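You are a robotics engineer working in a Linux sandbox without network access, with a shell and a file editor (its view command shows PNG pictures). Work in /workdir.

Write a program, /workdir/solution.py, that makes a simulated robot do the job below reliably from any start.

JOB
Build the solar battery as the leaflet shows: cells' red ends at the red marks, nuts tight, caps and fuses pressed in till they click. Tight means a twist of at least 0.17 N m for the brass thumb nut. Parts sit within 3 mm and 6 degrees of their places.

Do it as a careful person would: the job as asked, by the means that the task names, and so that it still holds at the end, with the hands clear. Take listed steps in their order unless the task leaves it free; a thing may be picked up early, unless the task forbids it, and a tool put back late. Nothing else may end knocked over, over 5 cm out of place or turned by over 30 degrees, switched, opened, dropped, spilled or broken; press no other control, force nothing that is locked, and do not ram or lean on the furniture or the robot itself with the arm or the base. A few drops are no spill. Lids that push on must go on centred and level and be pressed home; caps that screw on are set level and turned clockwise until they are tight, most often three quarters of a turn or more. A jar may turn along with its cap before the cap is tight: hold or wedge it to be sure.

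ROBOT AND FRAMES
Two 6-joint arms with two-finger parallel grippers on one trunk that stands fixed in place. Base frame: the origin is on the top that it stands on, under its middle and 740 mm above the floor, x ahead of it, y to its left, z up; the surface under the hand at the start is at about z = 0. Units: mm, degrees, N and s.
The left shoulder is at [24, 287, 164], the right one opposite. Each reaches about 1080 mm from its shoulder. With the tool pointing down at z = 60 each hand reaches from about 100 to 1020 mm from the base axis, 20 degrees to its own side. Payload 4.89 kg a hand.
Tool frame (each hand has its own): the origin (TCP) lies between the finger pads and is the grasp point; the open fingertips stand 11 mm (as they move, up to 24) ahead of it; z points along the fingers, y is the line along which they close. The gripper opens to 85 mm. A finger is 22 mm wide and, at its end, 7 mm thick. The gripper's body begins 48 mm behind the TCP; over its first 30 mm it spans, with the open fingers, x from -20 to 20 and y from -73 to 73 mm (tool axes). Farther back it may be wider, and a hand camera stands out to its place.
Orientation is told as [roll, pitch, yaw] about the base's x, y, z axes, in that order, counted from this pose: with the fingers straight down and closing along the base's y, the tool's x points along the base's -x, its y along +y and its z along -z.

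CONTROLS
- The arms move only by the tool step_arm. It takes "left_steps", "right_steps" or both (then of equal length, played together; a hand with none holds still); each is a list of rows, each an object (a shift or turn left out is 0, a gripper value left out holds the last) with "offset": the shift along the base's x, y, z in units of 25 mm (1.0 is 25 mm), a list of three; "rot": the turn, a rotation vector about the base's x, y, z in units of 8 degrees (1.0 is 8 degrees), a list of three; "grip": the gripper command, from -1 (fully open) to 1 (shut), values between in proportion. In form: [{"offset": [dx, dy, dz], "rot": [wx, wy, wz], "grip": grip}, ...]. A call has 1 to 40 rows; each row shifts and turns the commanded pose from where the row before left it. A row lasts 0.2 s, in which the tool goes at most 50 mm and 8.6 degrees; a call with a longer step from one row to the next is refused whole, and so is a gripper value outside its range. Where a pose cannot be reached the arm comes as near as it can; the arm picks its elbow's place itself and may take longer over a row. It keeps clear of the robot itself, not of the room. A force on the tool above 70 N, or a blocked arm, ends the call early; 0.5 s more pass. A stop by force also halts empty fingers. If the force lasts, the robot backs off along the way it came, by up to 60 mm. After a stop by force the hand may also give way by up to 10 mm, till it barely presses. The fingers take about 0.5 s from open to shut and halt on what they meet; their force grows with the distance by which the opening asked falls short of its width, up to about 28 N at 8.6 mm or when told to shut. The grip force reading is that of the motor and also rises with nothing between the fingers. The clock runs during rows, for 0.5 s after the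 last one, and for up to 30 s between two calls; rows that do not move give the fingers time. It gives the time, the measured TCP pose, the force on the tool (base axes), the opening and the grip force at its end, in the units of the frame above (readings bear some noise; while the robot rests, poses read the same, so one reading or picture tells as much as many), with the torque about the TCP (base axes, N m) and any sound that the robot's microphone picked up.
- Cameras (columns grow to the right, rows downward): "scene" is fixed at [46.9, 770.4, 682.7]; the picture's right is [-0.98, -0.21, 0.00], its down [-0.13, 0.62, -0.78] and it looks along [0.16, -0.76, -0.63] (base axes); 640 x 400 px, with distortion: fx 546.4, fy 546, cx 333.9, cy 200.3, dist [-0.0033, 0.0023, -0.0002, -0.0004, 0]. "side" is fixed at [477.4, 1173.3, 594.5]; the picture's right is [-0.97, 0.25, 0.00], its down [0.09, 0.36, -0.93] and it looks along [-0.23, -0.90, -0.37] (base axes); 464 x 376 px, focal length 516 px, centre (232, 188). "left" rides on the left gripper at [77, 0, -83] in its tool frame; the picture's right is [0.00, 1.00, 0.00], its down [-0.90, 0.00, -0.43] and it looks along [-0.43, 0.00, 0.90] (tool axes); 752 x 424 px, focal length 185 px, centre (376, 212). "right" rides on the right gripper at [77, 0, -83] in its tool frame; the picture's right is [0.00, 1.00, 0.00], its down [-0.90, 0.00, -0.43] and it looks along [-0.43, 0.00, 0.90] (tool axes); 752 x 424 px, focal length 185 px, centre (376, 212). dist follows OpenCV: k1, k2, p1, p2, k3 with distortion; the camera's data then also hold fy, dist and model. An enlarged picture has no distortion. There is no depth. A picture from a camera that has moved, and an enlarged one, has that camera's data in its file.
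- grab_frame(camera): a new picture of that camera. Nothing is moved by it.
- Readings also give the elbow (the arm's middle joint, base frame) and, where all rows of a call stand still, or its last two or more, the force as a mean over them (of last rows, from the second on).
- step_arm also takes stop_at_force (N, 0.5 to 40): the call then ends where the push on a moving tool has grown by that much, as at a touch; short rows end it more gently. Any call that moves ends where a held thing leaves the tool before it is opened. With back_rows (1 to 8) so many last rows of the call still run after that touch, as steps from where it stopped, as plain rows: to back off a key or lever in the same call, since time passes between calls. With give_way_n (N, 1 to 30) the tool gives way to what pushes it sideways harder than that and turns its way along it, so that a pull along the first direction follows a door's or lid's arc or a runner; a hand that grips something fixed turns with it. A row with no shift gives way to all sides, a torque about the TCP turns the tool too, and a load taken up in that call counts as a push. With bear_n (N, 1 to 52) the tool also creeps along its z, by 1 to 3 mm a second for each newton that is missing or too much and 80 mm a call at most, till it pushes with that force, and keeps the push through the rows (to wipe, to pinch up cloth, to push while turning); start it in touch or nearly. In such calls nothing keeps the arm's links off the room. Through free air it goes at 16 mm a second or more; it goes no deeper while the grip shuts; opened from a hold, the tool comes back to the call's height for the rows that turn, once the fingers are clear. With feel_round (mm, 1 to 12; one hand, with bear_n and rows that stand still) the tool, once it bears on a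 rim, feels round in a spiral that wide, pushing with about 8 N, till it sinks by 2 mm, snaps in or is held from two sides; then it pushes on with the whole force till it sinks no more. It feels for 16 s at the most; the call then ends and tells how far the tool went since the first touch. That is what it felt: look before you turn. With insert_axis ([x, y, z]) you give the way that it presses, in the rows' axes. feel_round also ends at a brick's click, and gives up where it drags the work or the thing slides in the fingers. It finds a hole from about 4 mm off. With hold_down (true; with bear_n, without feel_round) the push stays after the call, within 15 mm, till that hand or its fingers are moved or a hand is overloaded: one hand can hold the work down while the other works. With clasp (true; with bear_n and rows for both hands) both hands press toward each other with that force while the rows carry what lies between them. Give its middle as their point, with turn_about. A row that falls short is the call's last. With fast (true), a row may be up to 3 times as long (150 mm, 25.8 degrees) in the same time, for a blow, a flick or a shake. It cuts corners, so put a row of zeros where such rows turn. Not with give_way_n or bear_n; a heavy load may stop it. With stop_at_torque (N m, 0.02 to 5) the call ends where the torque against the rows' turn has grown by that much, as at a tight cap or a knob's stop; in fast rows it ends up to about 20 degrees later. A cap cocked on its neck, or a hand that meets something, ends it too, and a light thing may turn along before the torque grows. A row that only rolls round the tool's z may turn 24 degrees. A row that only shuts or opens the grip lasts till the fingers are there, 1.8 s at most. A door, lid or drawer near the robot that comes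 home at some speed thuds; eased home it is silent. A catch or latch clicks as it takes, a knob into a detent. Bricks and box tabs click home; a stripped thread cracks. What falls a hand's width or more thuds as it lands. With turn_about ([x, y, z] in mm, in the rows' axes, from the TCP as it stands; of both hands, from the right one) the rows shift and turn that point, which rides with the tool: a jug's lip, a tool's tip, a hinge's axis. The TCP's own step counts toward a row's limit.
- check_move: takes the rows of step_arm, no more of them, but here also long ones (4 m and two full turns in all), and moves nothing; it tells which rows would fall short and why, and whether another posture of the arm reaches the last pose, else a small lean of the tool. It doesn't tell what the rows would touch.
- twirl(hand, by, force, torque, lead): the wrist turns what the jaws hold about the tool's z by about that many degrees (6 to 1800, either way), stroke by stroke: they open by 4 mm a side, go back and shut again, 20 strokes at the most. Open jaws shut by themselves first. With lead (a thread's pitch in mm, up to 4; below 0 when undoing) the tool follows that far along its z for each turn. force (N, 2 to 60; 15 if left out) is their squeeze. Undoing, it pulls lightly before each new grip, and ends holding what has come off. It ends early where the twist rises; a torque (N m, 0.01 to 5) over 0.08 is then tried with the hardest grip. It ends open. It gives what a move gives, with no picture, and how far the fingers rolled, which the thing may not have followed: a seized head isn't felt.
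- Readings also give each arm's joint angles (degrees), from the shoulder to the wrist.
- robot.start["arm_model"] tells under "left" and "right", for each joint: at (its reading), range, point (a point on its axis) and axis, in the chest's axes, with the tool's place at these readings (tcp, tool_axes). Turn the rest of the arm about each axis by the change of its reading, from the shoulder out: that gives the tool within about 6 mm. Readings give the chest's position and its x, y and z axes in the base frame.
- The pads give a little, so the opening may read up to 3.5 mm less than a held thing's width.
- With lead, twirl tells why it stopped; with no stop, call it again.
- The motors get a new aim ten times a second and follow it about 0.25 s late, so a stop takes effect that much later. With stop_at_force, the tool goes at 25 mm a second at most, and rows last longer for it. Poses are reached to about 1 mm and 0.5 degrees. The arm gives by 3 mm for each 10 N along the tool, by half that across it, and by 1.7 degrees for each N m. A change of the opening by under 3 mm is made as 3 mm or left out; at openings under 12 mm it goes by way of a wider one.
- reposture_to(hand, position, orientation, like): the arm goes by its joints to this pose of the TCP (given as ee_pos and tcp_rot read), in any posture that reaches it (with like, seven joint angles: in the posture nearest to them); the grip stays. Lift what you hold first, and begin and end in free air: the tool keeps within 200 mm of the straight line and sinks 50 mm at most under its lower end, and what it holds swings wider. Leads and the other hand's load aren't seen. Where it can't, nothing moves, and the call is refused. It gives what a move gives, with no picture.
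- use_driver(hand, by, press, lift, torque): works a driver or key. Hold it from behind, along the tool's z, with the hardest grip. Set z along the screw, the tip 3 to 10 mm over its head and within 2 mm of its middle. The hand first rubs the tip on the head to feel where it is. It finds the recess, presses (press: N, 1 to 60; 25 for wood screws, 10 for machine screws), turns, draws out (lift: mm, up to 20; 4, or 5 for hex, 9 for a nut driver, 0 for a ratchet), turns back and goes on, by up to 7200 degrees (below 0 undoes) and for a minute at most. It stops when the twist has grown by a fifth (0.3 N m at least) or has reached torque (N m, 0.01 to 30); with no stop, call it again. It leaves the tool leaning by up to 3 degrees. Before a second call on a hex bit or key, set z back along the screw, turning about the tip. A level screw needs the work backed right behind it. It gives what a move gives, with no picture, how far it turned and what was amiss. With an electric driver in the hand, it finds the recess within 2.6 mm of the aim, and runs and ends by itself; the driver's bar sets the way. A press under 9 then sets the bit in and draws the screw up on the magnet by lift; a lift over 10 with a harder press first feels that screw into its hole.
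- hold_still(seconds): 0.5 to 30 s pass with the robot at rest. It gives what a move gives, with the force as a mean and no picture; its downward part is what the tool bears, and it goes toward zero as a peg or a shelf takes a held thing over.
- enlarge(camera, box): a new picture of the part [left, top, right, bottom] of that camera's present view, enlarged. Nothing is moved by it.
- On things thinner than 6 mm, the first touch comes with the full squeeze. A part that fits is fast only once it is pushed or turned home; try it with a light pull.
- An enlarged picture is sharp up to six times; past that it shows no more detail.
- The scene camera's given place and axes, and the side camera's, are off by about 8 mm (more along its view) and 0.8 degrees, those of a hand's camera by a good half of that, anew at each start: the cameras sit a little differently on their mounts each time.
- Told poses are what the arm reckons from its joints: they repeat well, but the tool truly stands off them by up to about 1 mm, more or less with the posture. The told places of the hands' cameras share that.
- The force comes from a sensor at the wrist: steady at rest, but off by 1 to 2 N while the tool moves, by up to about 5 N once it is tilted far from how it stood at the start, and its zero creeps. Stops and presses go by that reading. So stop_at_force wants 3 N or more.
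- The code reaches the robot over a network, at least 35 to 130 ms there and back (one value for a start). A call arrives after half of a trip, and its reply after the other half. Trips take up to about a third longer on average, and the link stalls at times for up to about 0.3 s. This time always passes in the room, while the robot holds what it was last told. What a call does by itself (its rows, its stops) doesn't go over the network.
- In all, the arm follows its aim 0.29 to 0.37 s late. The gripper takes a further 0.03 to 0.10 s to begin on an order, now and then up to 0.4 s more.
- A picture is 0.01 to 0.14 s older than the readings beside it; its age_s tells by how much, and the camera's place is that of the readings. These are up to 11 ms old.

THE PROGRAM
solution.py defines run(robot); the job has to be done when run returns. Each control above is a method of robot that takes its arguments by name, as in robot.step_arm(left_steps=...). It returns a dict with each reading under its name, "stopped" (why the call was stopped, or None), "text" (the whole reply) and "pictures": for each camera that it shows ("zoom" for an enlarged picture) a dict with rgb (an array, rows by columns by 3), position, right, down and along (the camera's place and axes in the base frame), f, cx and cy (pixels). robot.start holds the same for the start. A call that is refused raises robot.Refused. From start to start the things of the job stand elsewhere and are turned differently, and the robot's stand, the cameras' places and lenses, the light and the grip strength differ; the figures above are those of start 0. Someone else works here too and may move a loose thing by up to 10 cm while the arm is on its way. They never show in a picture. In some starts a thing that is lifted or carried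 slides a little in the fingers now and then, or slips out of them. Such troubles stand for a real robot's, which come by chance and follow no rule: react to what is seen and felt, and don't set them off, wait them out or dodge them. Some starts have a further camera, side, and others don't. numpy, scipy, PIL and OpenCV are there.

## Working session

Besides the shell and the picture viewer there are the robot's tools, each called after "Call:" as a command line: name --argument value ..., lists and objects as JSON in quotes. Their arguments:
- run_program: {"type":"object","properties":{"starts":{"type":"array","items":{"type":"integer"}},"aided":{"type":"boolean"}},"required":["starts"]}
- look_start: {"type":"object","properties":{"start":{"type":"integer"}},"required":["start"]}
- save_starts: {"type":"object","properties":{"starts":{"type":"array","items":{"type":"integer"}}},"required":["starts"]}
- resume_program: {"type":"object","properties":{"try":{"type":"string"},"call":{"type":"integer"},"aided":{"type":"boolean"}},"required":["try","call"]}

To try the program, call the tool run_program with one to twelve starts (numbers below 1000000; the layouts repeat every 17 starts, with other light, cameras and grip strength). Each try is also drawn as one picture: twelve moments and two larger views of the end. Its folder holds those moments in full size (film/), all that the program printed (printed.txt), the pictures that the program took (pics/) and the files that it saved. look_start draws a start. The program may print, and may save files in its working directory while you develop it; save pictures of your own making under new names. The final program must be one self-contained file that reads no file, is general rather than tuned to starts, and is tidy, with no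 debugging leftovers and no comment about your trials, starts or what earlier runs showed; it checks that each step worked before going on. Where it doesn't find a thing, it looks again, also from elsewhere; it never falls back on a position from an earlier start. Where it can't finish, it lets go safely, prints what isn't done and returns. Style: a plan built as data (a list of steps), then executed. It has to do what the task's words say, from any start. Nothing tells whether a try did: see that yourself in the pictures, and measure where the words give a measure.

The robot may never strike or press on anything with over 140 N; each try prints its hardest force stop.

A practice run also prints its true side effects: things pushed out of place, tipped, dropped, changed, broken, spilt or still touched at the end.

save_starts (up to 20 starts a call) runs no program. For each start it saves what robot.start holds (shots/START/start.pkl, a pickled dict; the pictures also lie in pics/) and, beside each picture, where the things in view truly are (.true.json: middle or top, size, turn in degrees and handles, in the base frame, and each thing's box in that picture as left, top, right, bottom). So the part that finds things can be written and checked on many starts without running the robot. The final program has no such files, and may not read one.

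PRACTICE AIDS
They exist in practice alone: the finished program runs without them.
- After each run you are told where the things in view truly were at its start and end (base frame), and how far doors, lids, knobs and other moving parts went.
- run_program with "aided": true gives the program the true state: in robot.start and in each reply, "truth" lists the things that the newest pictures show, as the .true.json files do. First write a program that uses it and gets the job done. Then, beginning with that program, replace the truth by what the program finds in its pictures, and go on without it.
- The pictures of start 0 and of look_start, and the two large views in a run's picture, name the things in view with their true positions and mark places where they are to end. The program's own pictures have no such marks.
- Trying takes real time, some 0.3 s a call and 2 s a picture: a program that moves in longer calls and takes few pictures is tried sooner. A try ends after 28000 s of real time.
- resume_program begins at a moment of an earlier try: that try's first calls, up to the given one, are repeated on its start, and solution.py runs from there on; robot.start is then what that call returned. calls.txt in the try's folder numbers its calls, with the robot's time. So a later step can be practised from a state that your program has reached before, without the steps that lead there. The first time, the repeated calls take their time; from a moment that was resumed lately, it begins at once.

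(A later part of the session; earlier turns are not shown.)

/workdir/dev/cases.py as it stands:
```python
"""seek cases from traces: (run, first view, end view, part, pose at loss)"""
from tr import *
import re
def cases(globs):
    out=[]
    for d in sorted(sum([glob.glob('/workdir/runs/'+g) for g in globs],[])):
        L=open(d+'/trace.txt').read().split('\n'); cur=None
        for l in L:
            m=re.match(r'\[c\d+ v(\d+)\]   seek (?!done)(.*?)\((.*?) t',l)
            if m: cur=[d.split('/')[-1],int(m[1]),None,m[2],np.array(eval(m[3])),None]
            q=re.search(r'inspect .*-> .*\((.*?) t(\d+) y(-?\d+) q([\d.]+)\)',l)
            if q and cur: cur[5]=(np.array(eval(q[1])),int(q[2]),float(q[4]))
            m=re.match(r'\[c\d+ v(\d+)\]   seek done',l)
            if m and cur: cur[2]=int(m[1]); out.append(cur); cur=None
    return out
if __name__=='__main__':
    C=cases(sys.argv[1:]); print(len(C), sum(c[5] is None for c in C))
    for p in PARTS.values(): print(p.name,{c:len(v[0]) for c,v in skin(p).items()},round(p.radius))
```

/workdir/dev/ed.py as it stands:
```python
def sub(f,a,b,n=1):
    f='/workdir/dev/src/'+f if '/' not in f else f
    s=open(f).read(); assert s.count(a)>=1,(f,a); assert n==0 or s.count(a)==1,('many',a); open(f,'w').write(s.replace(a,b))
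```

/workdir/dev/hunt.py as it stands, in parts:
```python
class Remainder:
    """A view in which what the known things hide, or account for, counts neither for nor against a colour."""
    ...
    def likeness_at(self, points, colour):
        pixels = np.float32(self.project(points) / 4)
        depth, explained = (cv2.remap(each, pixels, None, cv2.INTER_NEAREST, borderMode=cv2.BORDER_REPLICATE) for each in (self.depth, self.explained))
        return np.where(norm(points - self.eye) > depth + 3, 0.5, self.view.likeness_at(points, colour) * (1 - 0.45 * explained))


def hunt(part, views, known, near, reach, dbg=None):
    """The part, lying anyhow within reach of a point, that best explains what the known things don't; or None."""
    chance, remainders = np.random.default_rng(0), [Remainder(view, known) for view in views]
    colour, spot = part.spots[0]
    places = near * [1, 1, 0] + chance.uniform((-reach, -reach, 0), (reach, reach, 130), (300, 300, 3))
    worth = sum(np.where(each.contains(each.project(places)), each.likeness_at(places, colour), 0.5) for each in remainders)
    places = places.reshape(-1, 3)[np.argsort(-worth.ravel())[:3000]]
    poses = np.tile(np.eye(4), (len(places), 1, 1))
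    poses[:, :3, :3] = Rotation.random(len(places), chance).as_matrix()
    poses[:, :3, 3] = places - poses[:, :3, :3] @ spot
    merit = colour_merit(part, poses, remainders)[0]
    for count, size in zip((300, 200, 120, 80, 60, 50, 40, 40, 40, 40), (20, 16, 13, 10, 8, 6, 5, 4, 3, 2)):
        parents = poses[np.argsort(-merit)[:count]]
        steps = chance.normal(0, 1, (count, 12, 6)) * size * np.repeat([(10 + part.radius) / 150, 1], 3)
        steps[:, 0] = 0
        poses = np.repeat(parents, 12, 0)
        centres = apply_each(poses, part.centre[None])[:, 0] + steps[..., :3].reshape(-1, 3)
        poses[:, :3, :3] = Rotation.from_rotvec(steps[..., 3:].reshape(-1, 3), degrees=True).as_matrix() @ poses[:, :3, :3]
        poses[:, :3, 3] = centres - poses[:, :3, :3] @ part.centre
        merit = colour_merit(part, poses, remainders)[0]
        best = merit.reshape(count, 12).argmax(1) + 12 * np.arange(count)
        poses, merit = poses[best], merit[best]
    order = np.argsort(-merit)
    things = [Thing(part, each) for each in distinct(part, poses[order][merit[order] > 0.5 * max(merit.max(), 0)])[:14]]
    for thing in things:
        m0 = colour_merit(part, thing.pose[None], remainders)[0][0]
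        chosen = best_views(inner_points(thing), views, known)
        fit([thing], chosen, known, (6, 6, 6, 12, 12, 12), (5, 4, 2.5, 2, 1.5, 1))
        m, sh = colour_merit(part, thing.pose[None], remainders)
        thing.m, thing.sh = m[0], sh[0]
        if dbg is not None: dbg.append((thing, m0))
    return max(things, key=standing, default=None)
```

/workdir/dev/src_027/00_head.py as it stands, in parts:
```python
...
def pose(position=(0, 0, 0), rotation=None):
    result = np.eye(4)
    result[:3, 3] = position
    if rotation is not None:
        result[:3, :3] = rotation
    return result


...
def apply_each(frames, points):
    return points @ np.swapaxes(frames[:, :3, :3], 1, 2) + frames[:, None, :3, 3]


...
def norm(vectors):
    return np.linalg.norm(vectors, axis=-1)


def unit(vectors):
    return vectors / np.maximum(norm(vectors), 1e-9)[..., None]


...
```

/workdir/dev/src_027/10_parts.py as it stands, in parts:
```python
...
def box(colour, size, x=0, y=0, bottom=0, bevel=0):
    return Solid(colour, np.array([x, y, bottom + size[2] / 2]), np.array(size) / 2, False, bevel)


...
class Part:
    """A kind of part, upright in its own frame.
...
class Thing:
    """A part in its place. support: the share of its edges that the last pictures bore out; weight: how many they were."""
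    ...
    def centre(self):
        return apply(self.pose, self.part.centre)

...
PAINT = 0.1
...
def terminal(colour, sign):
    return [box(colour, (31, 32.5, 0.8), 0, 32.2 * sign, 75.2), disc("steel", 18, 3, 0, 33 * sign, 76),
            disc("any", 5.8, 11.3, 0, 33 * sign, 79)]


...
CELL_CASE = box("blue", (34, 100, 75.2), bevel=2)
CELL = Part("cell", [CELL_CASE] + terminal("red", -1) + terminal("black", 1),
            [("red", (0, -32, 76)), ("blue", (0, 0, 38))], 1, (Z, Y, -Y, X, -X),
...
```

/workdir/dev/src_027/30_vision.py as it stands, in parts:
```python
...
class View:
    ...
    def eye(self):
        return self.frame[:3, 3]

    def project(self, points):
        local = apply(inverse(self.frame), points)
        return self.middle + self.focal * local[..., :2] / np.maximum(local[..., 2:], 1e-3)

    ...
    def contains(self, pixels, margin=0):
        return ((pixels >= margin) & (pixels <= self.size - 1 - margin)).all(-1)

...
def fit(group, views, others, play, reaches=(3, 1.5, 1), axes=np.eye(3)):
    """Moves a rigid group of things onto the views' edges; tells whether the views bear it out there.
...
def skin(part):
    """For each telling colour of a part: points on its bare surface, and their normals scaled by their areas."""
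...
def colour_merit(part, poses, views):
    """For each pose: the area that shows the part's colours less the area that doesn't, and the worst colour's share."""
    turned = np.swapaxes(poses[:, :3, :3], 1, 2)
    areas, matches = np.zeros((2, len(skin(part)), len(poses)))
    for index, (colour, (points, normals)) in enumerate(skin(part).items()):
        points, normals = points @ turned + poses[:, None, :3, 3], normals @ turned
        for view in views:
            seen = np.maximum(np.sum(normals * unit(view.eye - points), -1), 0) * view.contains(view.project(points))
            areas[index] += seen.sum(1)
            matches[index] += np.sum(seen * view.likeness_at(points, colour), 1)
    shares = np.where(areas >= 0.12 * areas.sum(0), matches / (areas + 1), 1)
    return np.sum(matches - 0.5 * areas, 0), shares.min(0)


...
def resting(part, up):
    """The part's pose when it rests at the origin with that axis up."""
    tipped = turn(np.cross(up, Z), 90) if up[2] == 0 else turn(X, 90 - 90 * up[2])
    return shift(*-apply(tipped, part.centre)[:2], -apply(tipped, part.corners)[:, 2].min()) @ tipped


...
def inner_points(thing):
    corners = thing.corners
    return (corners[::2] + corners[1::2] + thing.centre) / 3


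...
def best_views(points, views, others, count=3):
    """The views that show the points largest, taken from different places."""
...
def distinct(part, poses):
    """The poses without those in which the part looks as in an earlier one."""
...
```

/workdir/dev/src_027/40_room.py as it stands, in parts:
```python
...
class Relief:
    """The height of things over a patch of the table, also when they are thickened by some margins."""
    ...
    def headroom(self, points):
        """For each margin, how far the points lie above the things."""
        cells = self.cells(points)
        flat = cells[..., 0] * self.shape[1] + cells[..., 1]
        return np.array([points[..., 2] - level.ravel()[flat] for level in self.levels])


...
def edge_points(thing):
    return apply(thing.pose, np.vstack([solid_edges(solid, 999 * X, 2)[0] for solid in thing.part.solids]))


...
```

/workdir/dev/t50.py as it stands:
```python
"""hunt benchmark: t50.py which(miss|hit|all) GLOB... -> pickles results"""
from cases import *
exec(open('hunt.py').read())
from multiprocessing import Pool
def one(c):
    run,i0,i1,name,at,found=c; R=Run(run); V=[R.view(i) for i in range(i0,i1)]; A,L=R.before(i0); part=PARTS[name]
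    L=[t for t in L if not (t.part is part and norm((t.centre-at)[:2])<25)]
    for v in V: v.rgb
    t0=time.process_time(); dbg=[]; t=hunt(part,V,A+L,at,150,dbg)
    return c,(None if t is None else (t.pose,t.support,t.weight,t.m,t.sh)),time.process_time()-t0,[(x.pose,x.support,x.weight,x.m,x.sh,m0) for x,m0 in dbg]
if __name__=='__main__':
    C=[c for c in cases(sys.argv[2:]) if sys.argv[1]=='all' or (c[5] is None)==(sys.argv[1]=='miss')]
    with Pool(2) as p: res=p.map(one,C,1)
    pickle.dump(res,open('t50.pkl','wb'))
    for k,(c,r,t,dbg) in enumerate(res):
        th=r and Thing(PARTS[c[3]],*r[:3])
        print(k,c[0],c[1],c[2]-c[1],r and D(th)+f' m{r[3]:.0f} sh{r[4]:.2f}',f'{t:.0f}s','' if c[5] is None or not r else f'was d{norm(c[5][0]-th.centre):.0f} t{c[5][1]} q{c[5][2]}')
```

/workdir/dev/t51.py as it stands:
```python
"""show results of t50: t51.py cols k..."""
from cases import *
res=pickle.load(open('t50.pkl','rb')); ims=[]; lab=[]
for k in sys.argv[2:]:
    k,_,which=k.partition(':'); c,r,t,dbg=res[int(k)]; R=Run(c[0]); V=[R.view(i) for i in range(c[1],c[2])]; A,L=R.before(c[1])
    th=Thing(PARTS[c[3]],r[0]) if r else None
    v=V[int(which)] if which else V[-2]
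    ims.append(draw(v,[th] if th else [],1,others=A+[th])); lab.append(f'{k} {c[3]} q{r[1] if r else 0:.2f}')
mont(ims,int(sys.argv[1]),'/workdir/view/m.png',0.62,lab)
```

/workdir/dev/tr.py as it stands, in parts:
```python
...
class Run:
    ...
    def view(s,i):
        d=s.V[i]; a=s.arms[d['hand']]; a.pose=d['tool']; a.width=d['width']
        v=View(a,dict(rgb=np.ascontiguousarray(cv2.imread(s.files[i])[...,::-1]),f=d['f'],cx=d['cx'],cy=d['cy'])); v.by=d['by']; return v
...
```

```bash
cd /workdir/dev; python3 - <<'E'
from ed import sub
sub('10_parts.py','''CELL = Part("cell", [CELL_CASE] + terminal("red", -1) + terminal("black", 1),''','''CELL_LABELS = box("any", (34 + 2 * PAINT, 70, 36), bottom=29)
CELL = Part("cell", [CELL_CASE, CELL_LABELS] + terminal("red", -1) + terminal("black", 1),''')
E
time python3 t50.py all '02[4-7]_*' | cut -c1-130
```

```text
0 024_start102 27 2 green fuse(422.9,-148.5,13.4 t106 y88 q0.77 w90) m182 sh0.77 1s was d8 t90 q0.74
1 025_start0 27 8 cell(502.5,113.3,29.8 t69 y152 q0.23 w384) m6357 sh0.73 4s was d9 t90 q0.86
2 025_start0 38 6 cell(358.8,147.5,35.0 t97 y-5 q0.46 w294) m8590 sh0.81 4s was d97 t0 q0.85
3 025_start10 33 4 cell(414.1,10.7,21.9 t89 y94 q0.67 w94) m4405 sh0.73 3s 
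4 025_start10 52 6 cell(478.9,-11.0,-7.4 t95 y-7 q0.37 w57) m-661 sh0.47 3s 
5 025_start11 63 2 cell(441.6,92.5,46.5 t1 y-89 q0.66 w329) m2846 sh0.89 1s was d0 t0 q0.65
6 025_start11 80 6 cell(431.4,-98.1,80.1 t1 y-79 q0.50 w424) m6618 sh0.61 4s 
7 025_start13 27 6 cell(325.8,26.9,62.4 t27 y-4 q0.64 w496) m9496 sh0.98 4s 
8 025_start13 54 2 cell(505.4,-17.1,75.2 t12 y40 q0.18 w77) m417 sh0.69 1s was d91 t87 q0.9
9 025_start13 59 2 cell(494.5,98.4,26.1 t86 y-82 q0.72 w330) m4625 sh0.99 1s was d1 t85 q0.73
10 025_start13 70 2 cell(494.0,252.2,35.4 t90 y137 q0.45 w238) m3290 sh0.94 1s was d10 t90 q0.69
11 025_start13 81 2 cell(438.1,160.0,59.5 t63 y37 q0.76 w20) m567 sh0.78 1s was d48 t5 q0.82
12 025_start13 103 4 red busbar(283.0,-96.4,63.2 t87 y-7 q0.40 w56) m-249 sh0.31 4s 
13 025_start13 152 4 red busbar(319.5,356.5,10.9 t174 y-138 q0.59 w184) m847 sh0.61 4s 
14 025_start13 199 2 red busbar(334.5,364.6,14.0 t2 y131 q0.85 w90) m564 sh0.89 2s was d1 t0 q0.88
15 025_start13 222 4 black busbar(391.8,16.7,6.1 t1 y-146 q0.86 w170) m2087 sh0.84 4s was d0 t0 q0.87
16 025_start13 229 6 black busbar(435.0,64.4,5.2 t2 y105 q0.88 w258) m2740 sh0.82 6s was d0 t0 q0.88
17 025_start13 254 4 red cap(319.7,-343.2,15.3 t90 y23 q0.90 w81) m390 sh0.93 2s 
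18 025_start13 273 6 red cap(76.1,232.4,9.7 t85 y33 q0.87 w73) m705 sh0.98 3s was d0 t90 q0.82
19 025_start13 298 6 black cap(342.4,-66.5,82.6 t66 y-40 q0.53 w70) m253 sh0.64 3s 
20 025_start13 443 2 green fuse(394.4,23.7,4.8 t92 y121 q0.82 w110) m357 sh0.88 1s was d0 t92 q0.82
21 025_start13 470 2 yellow fuse(376.4,-172.1,27.4 t63 y-27 q0.51 w25) m33 sh0.66 1s was d19 t0 q0.63
22 025_start13 480 6 yellow fuse(276.4,-121.9,90.1 t91 y168 q0.73 w97) m155 sh0.62 3s 
23 025_start16 33 8 cell(354.0,-28.3,60.4 t82 y103 q0.36 w177) m2210 sh0.61 5s was d22 t0 q0.82
24 025_start16 50 4 cell(385.9,-2.3,73.7 t155 y94 q0.55 w65) m2372 sh0.74 3s was d35 t21 q0.81
25 025_start16 57 4 cell(325.7,-28.0,32.1 t100 y177 q0.48 w58) m460 sh0.53 3s was d69 t0 q0.76
26 025_start16 70 4 clamp bar(532.8,-59.2,127.9 t23 y-84 q0.33 w181) m3174 sh0.86 6s 
27 025_start16 144 2 orange busbar(335.4,-8.9,89.9 t2 y-76 q0.79 w138) m963 sh0.93 3s was d0 t0 q0.77
28 025_start16 149 4 orange busbar(326.1,-72.9,96.5 t89 y81 q0.50 w114) m419 sh0.46 5s was d3 t90 q0.57
29 025_start16 162 6 orange busbar(136.8,-157.3,12.9 t1 y-106 q0.69 w275) m2541 sh0.71 6s was d0 t0 q0.73
30 025_start16 183 2 orange busbar(89.5,-127.3,5.8 t1 y-12 q0.89 w181) m1212 sh0.98 2s was d0 t0 q0.91
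31 025_start16 188 4 orange busbar(319.3,-27.7,90.1 t4 y101 q0.83 w188) m2184 sh0.91 4s was d4 t164 q0.64
32 025_start16 198 2 orange busbar(135.6,-58.6,5.3 t1 y-136 q0.89 w184) m1229 sh0.98 2s was d0 t0 q0.89
33 025_start16 215 6 thumb nut(486.7,-166.3,0.4 t7 y-7 q0.48 w121) m597 sh0.76 3s 
34 025_start16 236 6 thumb nut(430.4,35.5,1.6 t1 y45 q0.73 w91) m841 sh0.86 4s was d9 t180 q0.84
35 025_start16 257 6 black cap(407.5,-126.2,11.3 t90 y172 q0.53 w42) m631 sh0.90 3s 
36 025_start2 33 2 cell(449.6,162.7,51.3 t0 y-91 q0.80 w313) m2536 sh0.87 1s was d0 t0 q0.8
37 025_start2 38 2 cell(371.1,76.1,32.0 t22 y45 q0.48 w109) m1307 sh0.93 2s was d52 t0 q0.79
38 025_start2 49 6 cell(294.3,-62.8,22.9 t33 y-107 q0.39 w68) m415 sh0.50 4s 
39 025_start2 79 2 clamp bar(373.2,-180.8,5.8 t4 y1 q0.88 w136) m3585 sh0.98 3s was d0 t0 q0.86
40 025_start2 86 4 clamp bar(377.8,-84.1,106.8 t67 y180 q0.51 w119) m2714 sh0.89 6s was d40 t0 q0.5
41 025_start2 164 4 black busbar(423.7,21.1,6.0 t2 y1 q0.86 w194) m2090 sh0.90 5s was d0 t0 q0.85
42 025_start2 171 2 black busbar(151.2,32.0,5.8 t1 y-162 q0.88 w169) m1030 sh0.91 3s was d0 t0 q0.88
43 025_start2 195 4 red cap(233.4,-106.7,101.2 t7 y33 q0.66 w42) m521 sh0.82 2s was d1 t1 q0.69
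44 025_start2 206 6 black cap(464.7,-191.7,7.6 t65 y-75 q0.66 w91) m1310 sh0.99 3s was d1 t90 q0.62
45 025_start2 223 6 black cap(298.9,33.9,9.1 t179 y-22 q0.76 w103) m837 sh0.91 4s was d0 t0 q0.86
46 025_start2 244 2 yellow fuse(178.2,20.5,5.3 t93 y-155 q0.75 w142) m248 sh0.78 1s was d16 t164 q0.64
47 025_start2 252 6 yellow fuse(442.3,445.5,5.8 t86 y125 q0.71 w236) m1019 sh0.85 3s was d0 t88 q0.74
48 025_start3 27 6 cell(319.2,-46.7,6.4 t11 y56 q0.31 w260) m-4084 sh0.08 4s 
49 025_start3 48 4 cell(321.6,-19.0,53.2 t92 y-109 q0.80 w351) m10085 sh1.00 3s 
50 025_start3 70 4 cell(298.3,-52.8,53.3 t92 y-116 q0.79 w364) m9879 sh1.00 3s 
51 025_start3 102 2 cell(541.1,319.5,51.1 t6 y-65 q0.56 w433) m3848 sh0.95 2s was d2 t9 q0.72
52 025_start3 113 6 cell(342.3,-14.3,2.3 t15 y111 q0.32 w87) m13 sh0.45 3s was d196 t87 q0.83
53 025_start3 122 2 cell(513.4,215.8,31.0 t97 y-141 q0.54 w206) m4639 sh0.98 1s was d5 t89 q0.8
54 025_start3 136 2 clamp bar(370.8,-323.8,11.4 t2 y-3 q0.92 w164) m2887 sh0.94 3s was d0 t0 q0.9
55 025_start3 143 4 clamp bar(348.1,-153.0,4.9 t2 y158 q0.94 w114) m3787 sh0.98 6s was d0 t0 q0.94
56 025_start3 156 8 red busbar(503.4,45.4,5.1 t2 y-83 q0.89 w259) m3887 sh0.84 10s was d0 t0 q0.91
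57 025_start3 173 8 orange busbar(379.0,-25.5,92.8 t15 y-27 q0.81 w230) m4212 sh0.89 10s was d0 t15 q0.84
58 025_start3 194 4 orange busbar(357.9,55.5,13.1 t8 y-16 q0.81 w182) m2314 sh0.92 5s was d1 t0 q0.75
59 025_start3 274 8 None 3s 
60 025_start3 291 6 green fuse(403.6,-72.1,51.3 t54 y-107 q0.44 w37) m-39 sh0.49 3s 
61 025_start3 321 2 yellow fuse(485.5,-162.4,7.5 t125 y120 q0.46 w172) m215 sh0.67 1s was d3 t90 q0.75
62 025_start3 326 4 yellow fuse(443.8,-6.9,2.7 t34 y-70 q0.00 w0) m3 sh0.50 2s 
63 025_start3 379 6 guard(263.4,36.8,54.0 t82 y84 q0.16 w68) m1214 sh0.66 8s 
64 025_start4 27 4 cell(428.2,-1.2,53.3 t92 y95 q0.79 w345) m9791 sh1.00 3s 
65 025_start4 46 4 cell(428.1,-1.2,53.2 t91 y-57 q0.87 w195) m9996 sh1.00 3s was d121 t83 q0.59
66 025_start6 27 6 cell(473.2,105.0,-1.9 t166 y-29 q0.29 w173) m9045 sh0.84 4s was d46 t94 q0.82
67 025_start6 36 2 cell(349.6,128.8,97.4 t46 y93 q0.68 w25) m756 sh0.91 1s was d46 t90 q0.8
68 025_start6 47 6 cell(152.4,-68.1,18.4 t89 y113 q0.39 w202) m4436 sh0.66 4s was d60 t90 q0.81
69 025_start6 71 4 cell(-29.3,-16.4,89.8 t32 y91 q0.31 w240) m2610 sh0.92 2s 
70 025_start6 95 4 cell(0.6,4.5,89.0 t58 y-80 q0.32 w337) m2997 sh0.85 2s 
71 025_start6 126 2 clamp bar(367.8,-270.8,30.9 t10 y-175 q0.95 w109) m3339 sh1.00 3s was d0 t10 q0.95
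72 025_start6 137 2 red busbar(247.4,67.8,4.9 t1 y155 q0.91 w170) m1098 sh0.92 3s was d0 t0 q0.91
73 025_start6 142 8 red busbar(277.2,0.5,12.9 t8 y37 q0.63 w241) m2317 sh0.47 9s was d0 t7 q0.61
74 025_start6 271 8 orange busbar(246.7,38.3,12.8 t5 y48 q0.68 w259) m1629 sh0.46 9s was d8 t180 q0.72
75 025_start6 282 2 orange busbar(164.5,3.3,4.8 t8 y-59 q0.88 w90) m636 sh0.96 3s was d2 t0 q0.82
76 025_start6 305 6 red cap(386.3,-128.1,9.1 t0 y-141 q0.87 w73) m749 sh0.87 4s was d0 t0 q0.9
77 025_start6 336 6 green fuse(392.8,-157.2,5.6 t79 y-64 q0.68 w218) m534 sh0.70 3s was d0 t90 q0.76
78 025_start6 345 6 green fuse(204.0,43.4,5.0 t83 y-110 q0.72 w233) m1487 sh0.88 3s was d0 t90 q0.75
79 025_start6 360 6 yellow fuse(171.5,-226.6,117.7 t55 y-151 q0.67 w23) m0 sh0.50 3s 
80 025_start6 407 4 guard(401.1,-13.8,53.5 t103 y109 q0.22 w71) m806 sh0.68 6s 
81 025_start7 32 6 cell(393.9,219.1,53.6 t92 y-117 q0.78 w342) m14463 sh1.00 4s 
82 025_start7 59 6 cell(390.8,215.5,67.5 t86 y8 q0.85 w52) m1570 sh0.94 4s was d286 t90 q0.73
83 025_start8 33 4 cell(344.0,-13.0,63.6 t177 y163 q0.58 w36) m959 sh0.63 3s was d36 t0 q0.72
84 025_start8 40 4 cell(371.0,-81.9,2.2 t107 y-154 q0.44 w22) m1288 sh0.57 3s was d59 t0 q0.76
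85 025_start8 63 2 red busbar(313.5,217.2,4.3 t79 y-140 q0.28 w134) m293 sh0.55 3s was d7 t0 q0.59
86 025_start8 68 4 red busbar(561.5,-95.6,23.6 t51 y-33 q0.28 w109) m-1 sh0.00 5s 
87 025_start8 99 4 None 5s 
88 025_start8 149 6 orange busbar(303.1,186.8,10.3 t0 y-3 q0.77 w242) m2162 sh0.70 8s was d1 t0 q0.58
89 025_start8 158 2 orange busbar(334.6,73.7,5.0 t1 y175 q0.75 w178) m884 sh0.79 3s was d0 t0 q0.75
90 025_start8 193 4 green fuse(459.5,-153.2,87.6 t77 y-18 q0.68 w144) m1011 sh0.90 2s was d1 t90 q0.75
91 025_start8 201 4 green fuse(448.5,-123.9,91.9 t57 y171 q0.65 w120) m922 sh0.86 3s was d0 t58 q0.64
92 025_start8 214 4 None 2s 
93 025_start8 275 4 guard(266.0,-48.2,46.4 t28 y79 q0.34 w123) m1276 sh0.77 6s 
94 025_start9 27 8 cell(389.4,33.1,13.0 t100 y-91 q0.39 w132) m1742 sh0.56 4s was d60 t80 q0.73
95 025_start9 38 6 cell(324.7,13.0,52.7 t91 y-172 q0.76 w323) m11344 sh0.93 4s was d1 t90 q0.86
96 025_start9 77 2 cell(118.1,52.3,97.4 t120 y176 q0.19 w88) m800 sh0.67 1s was d68 t90 q0.88
97 025_start9 82 2 cell(131.1,84.5,55.4 t176 y-149 q0.45 w134) m1320 sh0.68 1s was d21 t90 q0.89
98 025_start9 87 2 cell(92.0,57.3,99.3 t116 y124 q0.10 w104) m494 sh0.60 1s was d71 t90 q0.88
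99 025_start9 92 2 cell(107.5,49.8,61.2 t74 y156 q0.24 w74) m885 sh0.65 1s was d53 t90 q0.87
100 025_start9 97 2 cell(131.3,121.2,77.3 t143 y4 q0.36 w60) m578 sh0.60 1s was d37 t90 q0.87
101 025_start9 102 2 cell(102.5,63.7,100.8 t96 y144 q0.24 w58) m141 sh0.52 1s was d65 t90 q0.86
102 026_start135 51 2 red busbar(491.5,41.9,4.8 t4 y-48 q0.91 w181) m1023 sh0.87 3s was d0 t0 q0.91
103 026_start135 56 2 red busbar(463.4,-86.0,5.2 t4 y-59 q0.87 w187) m1045 sh0.88 3s was d0 t0 q0.86
104 026_start135 71 2 thumb nut(335.2,-275.7,17.1 t85 y-0 q0.73 w67) m267 sh0.85 2s was d0 t85 q0.75
105 026_start135 94 4 guard(319.4,-189.1,44.5 t36 y-4 q0.31 w133) m1645 sh0.85 5s 
106 026_start135 134 2 guard(306.4,-202.3,41.3 t21 y169 q0.21 w154) m1235 sh0.94 3s was d117 t0 q0.76
107 026_start136 64 2 red cap(194.0,-106.2,9.5 t0 y79 q0.98 w55) m391 sh0.98 1s was d0 t0 q0.97
108 026_start136 98 2 guard(339.2,-192.1,53.0 t83 y11 q0.44 w68) m932 sh0.87 3s was d225 t0 q0.78
109 026_start139 33 2 cell(450.6,226.6,47.7 t6 y-85 q0.49 w319) m1803 sh0.74 1s was d5 t0 q0.72
110 027_start148 39 6 cell(387.7,-118.5,69.8 t23 y-86 q0.49 w520) m7438 sh0.84 4s 
111 027_start151 138 2 black cap(222.0,-15.8,9.2 t0 y129 q0.93 w49) m333 sh0.91 1s was d0 t0 q0.91
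112 027_start155 63 2 orange busbar(325.3,334.8,11.4 t3 y1 q0.85 w175) m1174 sh0.95 3s was d0 t0 q0.85
113 027_start155 107 4 thumb nut(308.9,268.6,14.8 t54 y-8 q0.65 w93) m378 sh0.71 2s 
114 027_start155 148 6 thumb nut(322.1,229.8,17.0 t85 y143 q0.76 w94) m848 sh0.85 4s was d0 t90 q0.72
115 027_start159 93 2 thumb nut(482.8,72.2,8.6 t3 y-53 q0.86 w68) m445 sh0.95 2s was d0 t0 q0.84
real	3m20.122s
user	6m24.170s
sys	0m8.675s
```

```bash
cd /workdir/dev; python3 - <<'E'
from ed import sub
sub('30_vision.py','''            seen = np.maximum(np.sum(normals * unit(view.eye - points), -1), 0) * view.contains(view.project(points))
''','''            sight = (view.eye - points) / 200
            seen = np.maximum(np.sum(normals * sight, -1), 0) / norm(sight) ** 3 * view.contains(view.project(points))
''')
s=open('hunt.py').read()
i=s.index('def hunt')
s=s[:i]+'''def hunt(part, views, known, near, reach, dbg=None):
    """The part, lying anyhow within reach of a point, that best explains what the known things don't; or None."""
    chance, remainders = np.random.default_rng(SEED), [Remainder(view, known) for view in views]
    places = near * [1, 1, 0] + chance.uniform((-reach, -reach, 0), (reach, reach, 130), (300, 300, 3))
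    poses = []
    for colour, (points, _) in skin(part).items():
        worth = sum(np.where(each.contains(each.project(places)), each.likeness_at(places, colour), 0.5) for each in remainders)
        some = places.reshape(-1, 3)[np.argsort(-worth.ravel())[:300]][chance.integers(300, size=3000)]
        frames = np.array([resting(part, up) for up in part.rests])[chance.integers(len(part.rests), size=len(some))]
        tips = chance.normal(0, 1, (len(some), 3)) * chance.choice((3, 30), (len(some), 1))
        frames[:, :3, :3] = (Rotation.from_euler("z", chance.uniform(0, 7, (len(some), 1))) * Rotation.from_rotvec(tips, degrees=True)).as_matrix() @ frames[:, :3, :3]
        frames[:, :3, 3] = some - (frames[:, :3, :3] @ chance.choice(points, len(some))[..., None])[..., 0]
        poses.append(frames)
    poses = np.vstack(poses)
    def lift(poses):
        poses[:, 2, 3] -= np.minimum(apply_each(poses, part.corners)[..., 2].min(1) + 1, 0)
    lift(poses)
    merit = colour_merit(part, poses, remainders)[0]
    for count, size in zip((400, 300, 200, 120, 80, 60, 50, 40, 40, 40, 40, 40), (16, 14, 12, 10, 8, 7, 6, 5, 4, 3, 2, 2)):
        parents = poses[np.argsort(-merit)[:count]]
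        steps = chance.normal(0, 1, (count, 12, 6)) * size * np.repeat([(10 + part.radius) / 100, 1], 3)
        steps *= chance.random(steps.shape) < 0.6
        steps[:, 0] = 0
        poses = np.repeat(parents, 12, 0)
        centres = apply_each(poses, part.centre[None])[:, 0] + steps[..., :3].reshape(-1, 3)
        poses[:, :3, :3] = Rotation.from_rotvec(steps[..., 3:].reshape(-1, 3), degrees=True).as_matrix() @ poses[:, :3, :3]
        poses[:, :3, 3] = centres - poses[:, :3, :3] @ part.centre
        lift(poses)
        merit = colour_merit(part, poses, remainders)[0]
        best = merit.reshape(count, 12).argmax(1) + 12 * np.arange(count)
        poses, merit = poses[best], merit[best]
    order = np.argsort(-merit)
    things = [Thing(part, each) for each in distinct(part, poses[order][merit[order] > 0.5 * max(merit.max(), 0)])[:14]]
    for thing in things:
        m0 = colour_merit(part, thing.pose[None], remainders)[0][0]
        chosen = best_views(inner_points(thing), views, known)
        fit([thing], chosen, known, (6, 6, 6, 12, 12, 12), (3 + part.radius / 12, 5, 4, 2.5, 2, 1.5, 1))
        m, sh = colour_merit(part, thing.pose[None], remainders)
        thing.m, thing.sh = m[0], sh[0]
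        if dbg is not None: dbg.append((thing, m0))
    return max(things, key=standing, default=None)
import os
SEED=int(os.environ.get('SEED',0))
'''
open('hunt.py','w').write(s)
sub('./t50.py',"if sys.argv[1]=='all' or (c[5] is None)==(sys.argv[1]=='miss')]","if sys.argv[1]=='all' or sys.argv[1] in c[3] or sys.argv[1]=='miss' and c[5] is None]")
E
time python3 t50.py cell '02[4-7]_*' | cut -c1-130
```

```text
0 025_start0 27 8 cell(510.8,108.8,27.1 t92 y-31 q0.80 w315) m6540 sh0.84 10s was d0 t90 q0.86
1 025_start0 38 6 cell(353.9,147.5,32.1 t80 y-164 q0.72 w400) m4082 sh0.83 8s was d102 t0 q0.85
2 025_start10 33 4 cell(474.7,9.9,24.4 t92 y-81 q0.74 w335) m3860 sh0.99 6s 
3 025_start10 52 6 cell(477.7,1.8,24.4 t97 y159 q0.81 w148) m503 sh0.55 7s 
4 025_start11 63 2 cell(441.6,92.5,46.5 t1 y-90 q0.66 w329) m1794 sh0.92 3s was d0 t0 q0.65
5 025_start11 80 6 cell(431.7,-101.1,81.0 t0 y-84 q0.71 w432) m8892 sh0.92 8s 
6 025_start13 27 6 cell(325.8,26.8,62.4 t27 y-4 q0.64 w496) m7726 sh0.99 8s 
7 025_start13 54 2 cell(491.0,56.1,23.2 t89 y109 q0.85 w210) m3625 sh0.99 3s was d1 t87 q0.9
8 025_start13 59 2 cell(494.5,98.4,26.1 t87 y-82 q0.73 w331) m3336 sh1.00 3s was d1 t85 q0.73
9 025_start13 70 2 cell(523.9,334.7,180.9 t95 y-165 q0.00 w0) m33026 sh0.98 2s was d178 t90 q0.69
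10 025_start13 81 2 cell(439.3,115.7,187.3 t82 y89 q0.00 w0) m37834 sh0.94 2s was d134 t5 q0.82
11 025_start16 33 8 cell(346.9,-29.8,81.1 t0 y-73 q0.76 w525) m13500 sh0.56 10s was d0 t0 q0.82
12 025_start16 50 4 cell(349.5,-9.9,180.7 t95 y159 q0.31 w62) m-5767 sh0.32 4s was d101 t21 q0.81
13 025_start16 57 4 cell(345.0,15.7,81.5 t0 y86 q0.77 w336) m8411 sh0.89 5s was d0 t0 q0.76
14 025_start2 33 2 cell(449.6,162.7,51.3 t0 y-91 q0.80 w313) m3226 sh0.91 3s was d0 t0 q0.8
15 025_start2 38 2 cell(407.1,41.6,45.5 t0 y-130 q0.81 w276) m2674 sh0.98 3s was d0 t0 q0.79
16 025_start2 49 6 cell(277.9,-79.4,40.0 t1 y0 q0.62 w37) m-86 sh0.48 7s 
17 025_start3 27 6 cell(461.6,92.1,57.6 t80 y165 q0.69 w143) m1307 sh0.89 7s 
18 025_start3 48 4 cell(321.6,-19.0,53.2 t92 y-110 q0.80 w351) m4432 sh1.00 5s 
19 025_start3 70 4 cell(298.4,-52.8,53.4 t92 y-120 q0.79 w364) m4040 sh1.00 5s 
20 025_start3 102 2 cell(539.5,319.1,52.1 t9 y-66 q0.75 w442) m3481 sh0.97 3s was d0 t9 q0.72
21 025_start3 113 6 cell(463.2,138.2,25.2 t88 y88 q0.76 w464) m7587 sh0.99 7s was d0 t87 q0.83
22 025_start3 122 2 cell(512.9,214.1,27.3 t92 y-158 q0.79 w231) m3986 sh0.97 3s was d1 t89 q0.8
23 025_start4 27 4 cell(428.2,-1.2,53.3 t92 y95 q0.79 w345) m7288 sh1.00 5s 
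24 025_start4 46 4 cell(428.1,-1.2,53.2 t91 y-55 q0.87 w195) m8881 sh1.00 5s was d121 t83 q0.59
25 025_start6 27 6 cell(507.1,86.5,24.5 t95 y101 q0.80 w323) m8041 sh0.98 8s was d0 t94 q0.82
26 025_start6 36 2 cell(368.7,134.5,55.9 t90 y-94 q0.81 w46) m1286 sh0.83 3s was d0 t90 q0.8
27 025_start6 47 6 cell(146.2,-7.7,17.8 t92 y-69 q0.75 w432) m7631 sh1.00 8s was d1 t90 q0.81
28 025_start6 71 4 cell(5.6,17.2,114.9 t135 y-99 q0.40 w170) m1715 sh0.78 5s 
29 025_start6 95 4 cell(5.8,6.3,72.5 t67 y-119 q0.38 w299) m1999 sh0.87 5s 
30 025_start7 32 6 cell(393.9,219.0,53.6 t92 y-116 q0.77 w351) m12251 sh1.00 7s 
31 025_start7 59 6 cell(461.0,492.5,56.5 t90 y-177 q0.83 w128) m7432 sh0.93 7s was d0 t90 q0.73
32 025_start8 33 4 cell(335.7,-43.8,80.5 t0 y-16 q0.74 w205) m6630 sh0.97 5s was d0 t0 q0.72
33 025_start8 40 4 cell(343.0,-84.0,53.6 t0 y-9 q0.78 w314) m6455 sh0.88 5s was d0 t0 q0.76
34 025_start9 27 8 cell(388.7,92.6,23.6 t81 y-90 q0.73 w423) m5563 sh0.99 9s was d0 t80 q0.73
35 025_start9 38 6 cell(324.8,13.0,52.9 t90 y17 q0.81 w321) m9815 sh0.93 7s was d1 t90 q0.86
36 025_start9 77 2 cell(139.2,64.2,169.2 t132 y126 q0.00 w0) m73690 sh0.99 2s was d127 t90 q0.88
37 025_start9 82 2 cell(140.9,75.4,171.5 t69 y97 q0.00 w0) m22668 sh0.98 2s was d127 t90 q0.89
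38 025_start9 87 2 cell(136.4,103.1,194.9 t121 y-163 q0.16 w45) m-8206 sh0.03 2s was d146 t90 q0.88
39 025_start9 92 2 cell(119.0,100.3,49.7 t90 y-149 q0.87 w146) m4212 sh0.98 3s was d0 t90 q0.87
40 025_start9 97 2 cell(124.9,147.7,177.8 t94 y-27 q0.00 w0) m14007 sh0.94 2s was d137 t90 q0.87
41 025_start9 102 2 cell(105.2,161.4,178.6 t105 y145 q0.00 w0) m14728 sh0.98 2s was d143 t90 q0.86
42 026_start139 33 2 cell(453.7,227.3,50.9 t0 y-84 q0.74 w307) m3051 sh0.86 3s was d0 t0 q0.72
43 027_start148 39 6 cell(387.3,-112.5,66.9 t19 y-90 q0.73 w515) m9586 sh0.94 8s 
real	1m59.979s
user	3m40.854s
sys	0m8.435s
```

```bash
cd /workdir/dev; python3 - <<'E'
from ed import sub
sub('./hunt.py','''        poses[:, 2, 3] -= np.minimum(apply_each(poses, part.corners)[..., 2].min(1) + 1, 0)
''','''        points = apply_each(poses, rim)
        poses[:, 2, 3] -= np.minimum(points[..., 2].min(1) + 1, np.maximum(relief.headroom(points)[0].min(1) - 12, 0))
''')
sub('./hunt.py','''    poses = []
''','''    poses = []
    relief, rim = Relief(known, near - reach - 150, near + reach + 150, 3, (3,)), edge_points(Thing(part, np.eye(4)))[::5]
''')
sub('./hunt.py','''        thing.m, thing.sh = m[0], sh[0]
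''','''        class One:
            def __init__(s, v): s.eye, s.project, s.contains = v.eye, v.project, v.contains
            def likeness_at(s, p, c): return np.ones(p.shape[:-1])
        thing.m, thing.sh = 100 * m[0] / (colour_merit(part, thing.pose[None], [One(v) for v in views])[0][0] + 1), sh[0]
''')
# add the nut case of 027_159
sub('./cases.py',"    return out\n","    if any('7' in g for g in globs): out.append(['027_start159',112,114,'thumb nut',np.array([274,-107,99.]),None])\n    return out\n")
E
time python3 t50.py all '02[4-7]_*' > /tmp/t50.txt; awk '{ if ($0 ~ /was d[0-2] / && $0 ~ /q0\.[6-9][0-9] w/) next; print}' /tmp/t50.txt | cut -c1-130; grep 'was d[0-2] ' /tmp/t50.txt | grep -o ' m-\?[0-9]* sh[0-9.]*' | sort -t m -k2 -n | head -12 | tr '\n' ' '
```

```text
0 024_start102 27 2 green fuse(422.7,-148.7,14.1 t106 y-92 q0.78 w90) m53 sh0.76 2s was d9 t90 q0.74
2 025_start0 38 6 cell(353.8,147.6,31.9 t80 y-163 q0.71 w393) m63 sh0.82 8s was d102 t0 q0.85
3 025_start10 33 4 cell(474.7,9.9,24.3 t92 y-80 q0.74 w333) m97 sh0.99 6s 
4 025_start10 52 6 cell(477.8,1.8,24.3 t97 y-21 q0.82 w144) m9 sh0.55 7s 
6 025_start11 80 6 cell(431.7,-101.1,81.0 t0 y-84 q0.72 w432) m87 sh0.92 8s 
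7 025_start13 27 6 cell(325.8,26.8,62.4 t27 y-4 q0.64 w496) m91 sh0.99 7s 
12 025_start13 103 4 red busbar(281.5,-109.7,77.5 t117 y169 q0.35 w91) m-21 sh0.30 8s 
13 025_start13 152 4 red busbar(319.5,356.6,10.9 t173 y42 q0.59 w184) m57 sh0.62 9s 
17 025_start13 254 4 red cap(319.9,-343.1,15.2 t87 y175 q0.90 w81) m86 sh0.93 3s 
19 025_start13 298 6 black cap(394.9,-77.2,83.3 t47 y94 q0.70 w19) m27 sh0.63 4s 
21 025_start13 470 2 yellow fuse(379.2,-182.2,28.9 t74 y164 q0.53 w29) m37 sh0.68 2s was d15 t0 q0.63
22 025_start13 480 6 yellow fuse(276.3,-121.9,90.0 t91 y168 q0.73 w96) m28 sh0.64 5s 
24 025_start16 50 4 cell(371.2,-17.8,61.4 t96 y-78 q0.40 w101) m27 sh0.64 5s was d30 t21 q0.81
26 025_start16 70 4 clamp bar(537.3,-8.5,21.7 t92 y94 q0.46 w231) m81 sh0.91 8s 
29 025_start16 162 6 orange busbar(137.2,-157.3,5.7 t173 y-106 q0.73 w322) m91 sh0.85 12s was d7 t0 q0.73
31 025_start16 188 4 orange busbar(319.3,-27.7,90.1 t3 y101 q0.82 w189) m87 sh0.91 9s was d4 t164 q0.64
33 025_start16 215 6 thumb nut(335.5,-156.8,96.3 t66 y110 q0.43 w127) m30 sh0.65 5s 
34 025_start16 236 6 thumb nut(430.2,35.6,1.3 t3 y-89 q0.72 w97) m71 sh0.85 5s was d9 t180 q0.84
35 025_start16 257 6 black cap(403.5,-129.7,23.5 t35 y90 q0.52 w67) m85 sh0.92 5s 
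38 025_start2 49 6 cell(285.9,-57.4,45.2 t3 y-90 q0.41 w161) m4 sh0.37 7s 
40 025_start2 86 4 clamp bar(339.1,-84.8,91.8 t2 y-0 q0.52 w133) m49 sh0.74 9s was d2 t0 q0.5
46 025_start2 244 2 yellow fuse(178.1,20.5,5.3 t93 y25 q0.75 w143) m58 sh0.79 2s was d16 t164 q0.64
48 025_start3 27 6 cell(461.6,92.0,57.6 t80 y165 q0.69 w142) m76 sh0.89 7s 
49 025_start3 48 4 cell(321.6,-19.0,53.2 t92 y-110 q0.80 w351) m97 sh1.00 6s 
50 025_start3 70 4 cell(298.4,-52.8,53.4 t92 y-121 q0.79 w364) m98 sh1.00 6s 
59 025_start3 274 8 None 5s 
60 025_start3 291 6 green fuse(407.5,-96.7,99.3 t160 y117 q0.34 w190) m-12 sh0.44 4s 
61 025_start3 321 2 yellow fuse(486.1,-162.4,7.1 t67 y119 q0.54 w157) m27 sh0.63 2s was d3 t90 q0.75
62 025_start3 326 4 yellow fuse(432.1,-9.5,21.4 t169 y-138 q0.00 w0) m2 sh0.51 3s 
63 025_start3 379 6 guard(292.3,15.8,50.3 t21 y70 q0.14 w103) m32 sh0.66 10s 
64 025_start4 27 4 cell(428.2,-1.2,53.3 t92 y94 q0.79 w345) m98 sh1.00 6s 
65 025_start4 46 4 cell(428.1,-1.2,53.2 t91 y-57 q0.88 w195) m99 sh1.00 5s was d121 t83 q0.59
69 025_start6 71 4 cell(-10.0,2.4,78.2 t127 y82 q0.41 w167) m71 sh0.86 5s 
70 025_start6 95 4 cell(4.2,6.8,73.9 t66 y-115 q0.37 w288) m73 sh0.88 5s 
73 025_start6 142 8 red busbar(276.8,0.9,5.0 t180 y37 q0.75 w265) m67 sh0.68 16s was d8 t7 q0.61
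74 025_start6 271 8 orange busbar(246.7,38.3,12.8 t5 y-132 q0.67 w266) m57 sh0.47 17s was d8 t180 q0.72
79 025_start6 360 6 None 3s 
80 025_start6 407 4 guard(352.6,-25.1,51.8 t11 y-75 q0.38 w96) m10 sh0.55 7s 
81 025_start7 32 6 cell(393.9,219.0,53.6 t92 y-116 q0.77 w350) m98 sh1.00 8s 
86 025_start8 68 4 red busbar(403.3,48.1,8.4 t90 y18 q0.67 w222) m46 sh0.50 8s 
87 025_start8 99 4 None 8s 
92 025_start8 214 4 yellow fuse(352.0,-176.8,25.0 t153 y-5 q0.38 w138) m26 sh0.63 3s 
93 025_start8 275 4 guard(273.2,-31.1,55.3 t5 y84 q0.33 w125) m48 sh0.74 8s 
105 026_start135 94 4 guard(302.0,-192.7,38.4 t4 y-0 q0.26 w126) m73 sh0.86 7s 
106 026_start135 134 2 guard(302.9,-198.8,46.3 t9 y159 q0.26 w142) m69 sh0.85 4s was d120 t0 q0.76
110 027_start148 39 6 cell(387.3,-112.5,67.0 t19 y-90 q0.73 w508) m93 sh0.94 8s 
113 027_start155 107 4 thumb nut(308.9,268.5,14.5 t55 y-22 q0.64 w89) m44 sh0.72 3s 
116 027_start159 112 2 thumb nut(271.4,-102.6,93.1 t37 y-140 q0.56 w79) m58 sh0.79 2s 
 m16 sh0.33  m48 sh0.74  m49 sh0.74  m51 sh0.54  m58 sh0.69  m65 sh0.83  m68 sh0.84  m68 sh0.84  m69 sh0.84  m70 sh0.78  m72 sh0.86  m72 sh0.86 
real	5m43.665s
user	10m47.292s
sys	0m26.449s
```

```bash
cd /workdir/dev; python3 t51.py 4 29 73 74 13 63 80 93 105 106 26 40 24 33 34 116 113
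```

```text
(no output)
```

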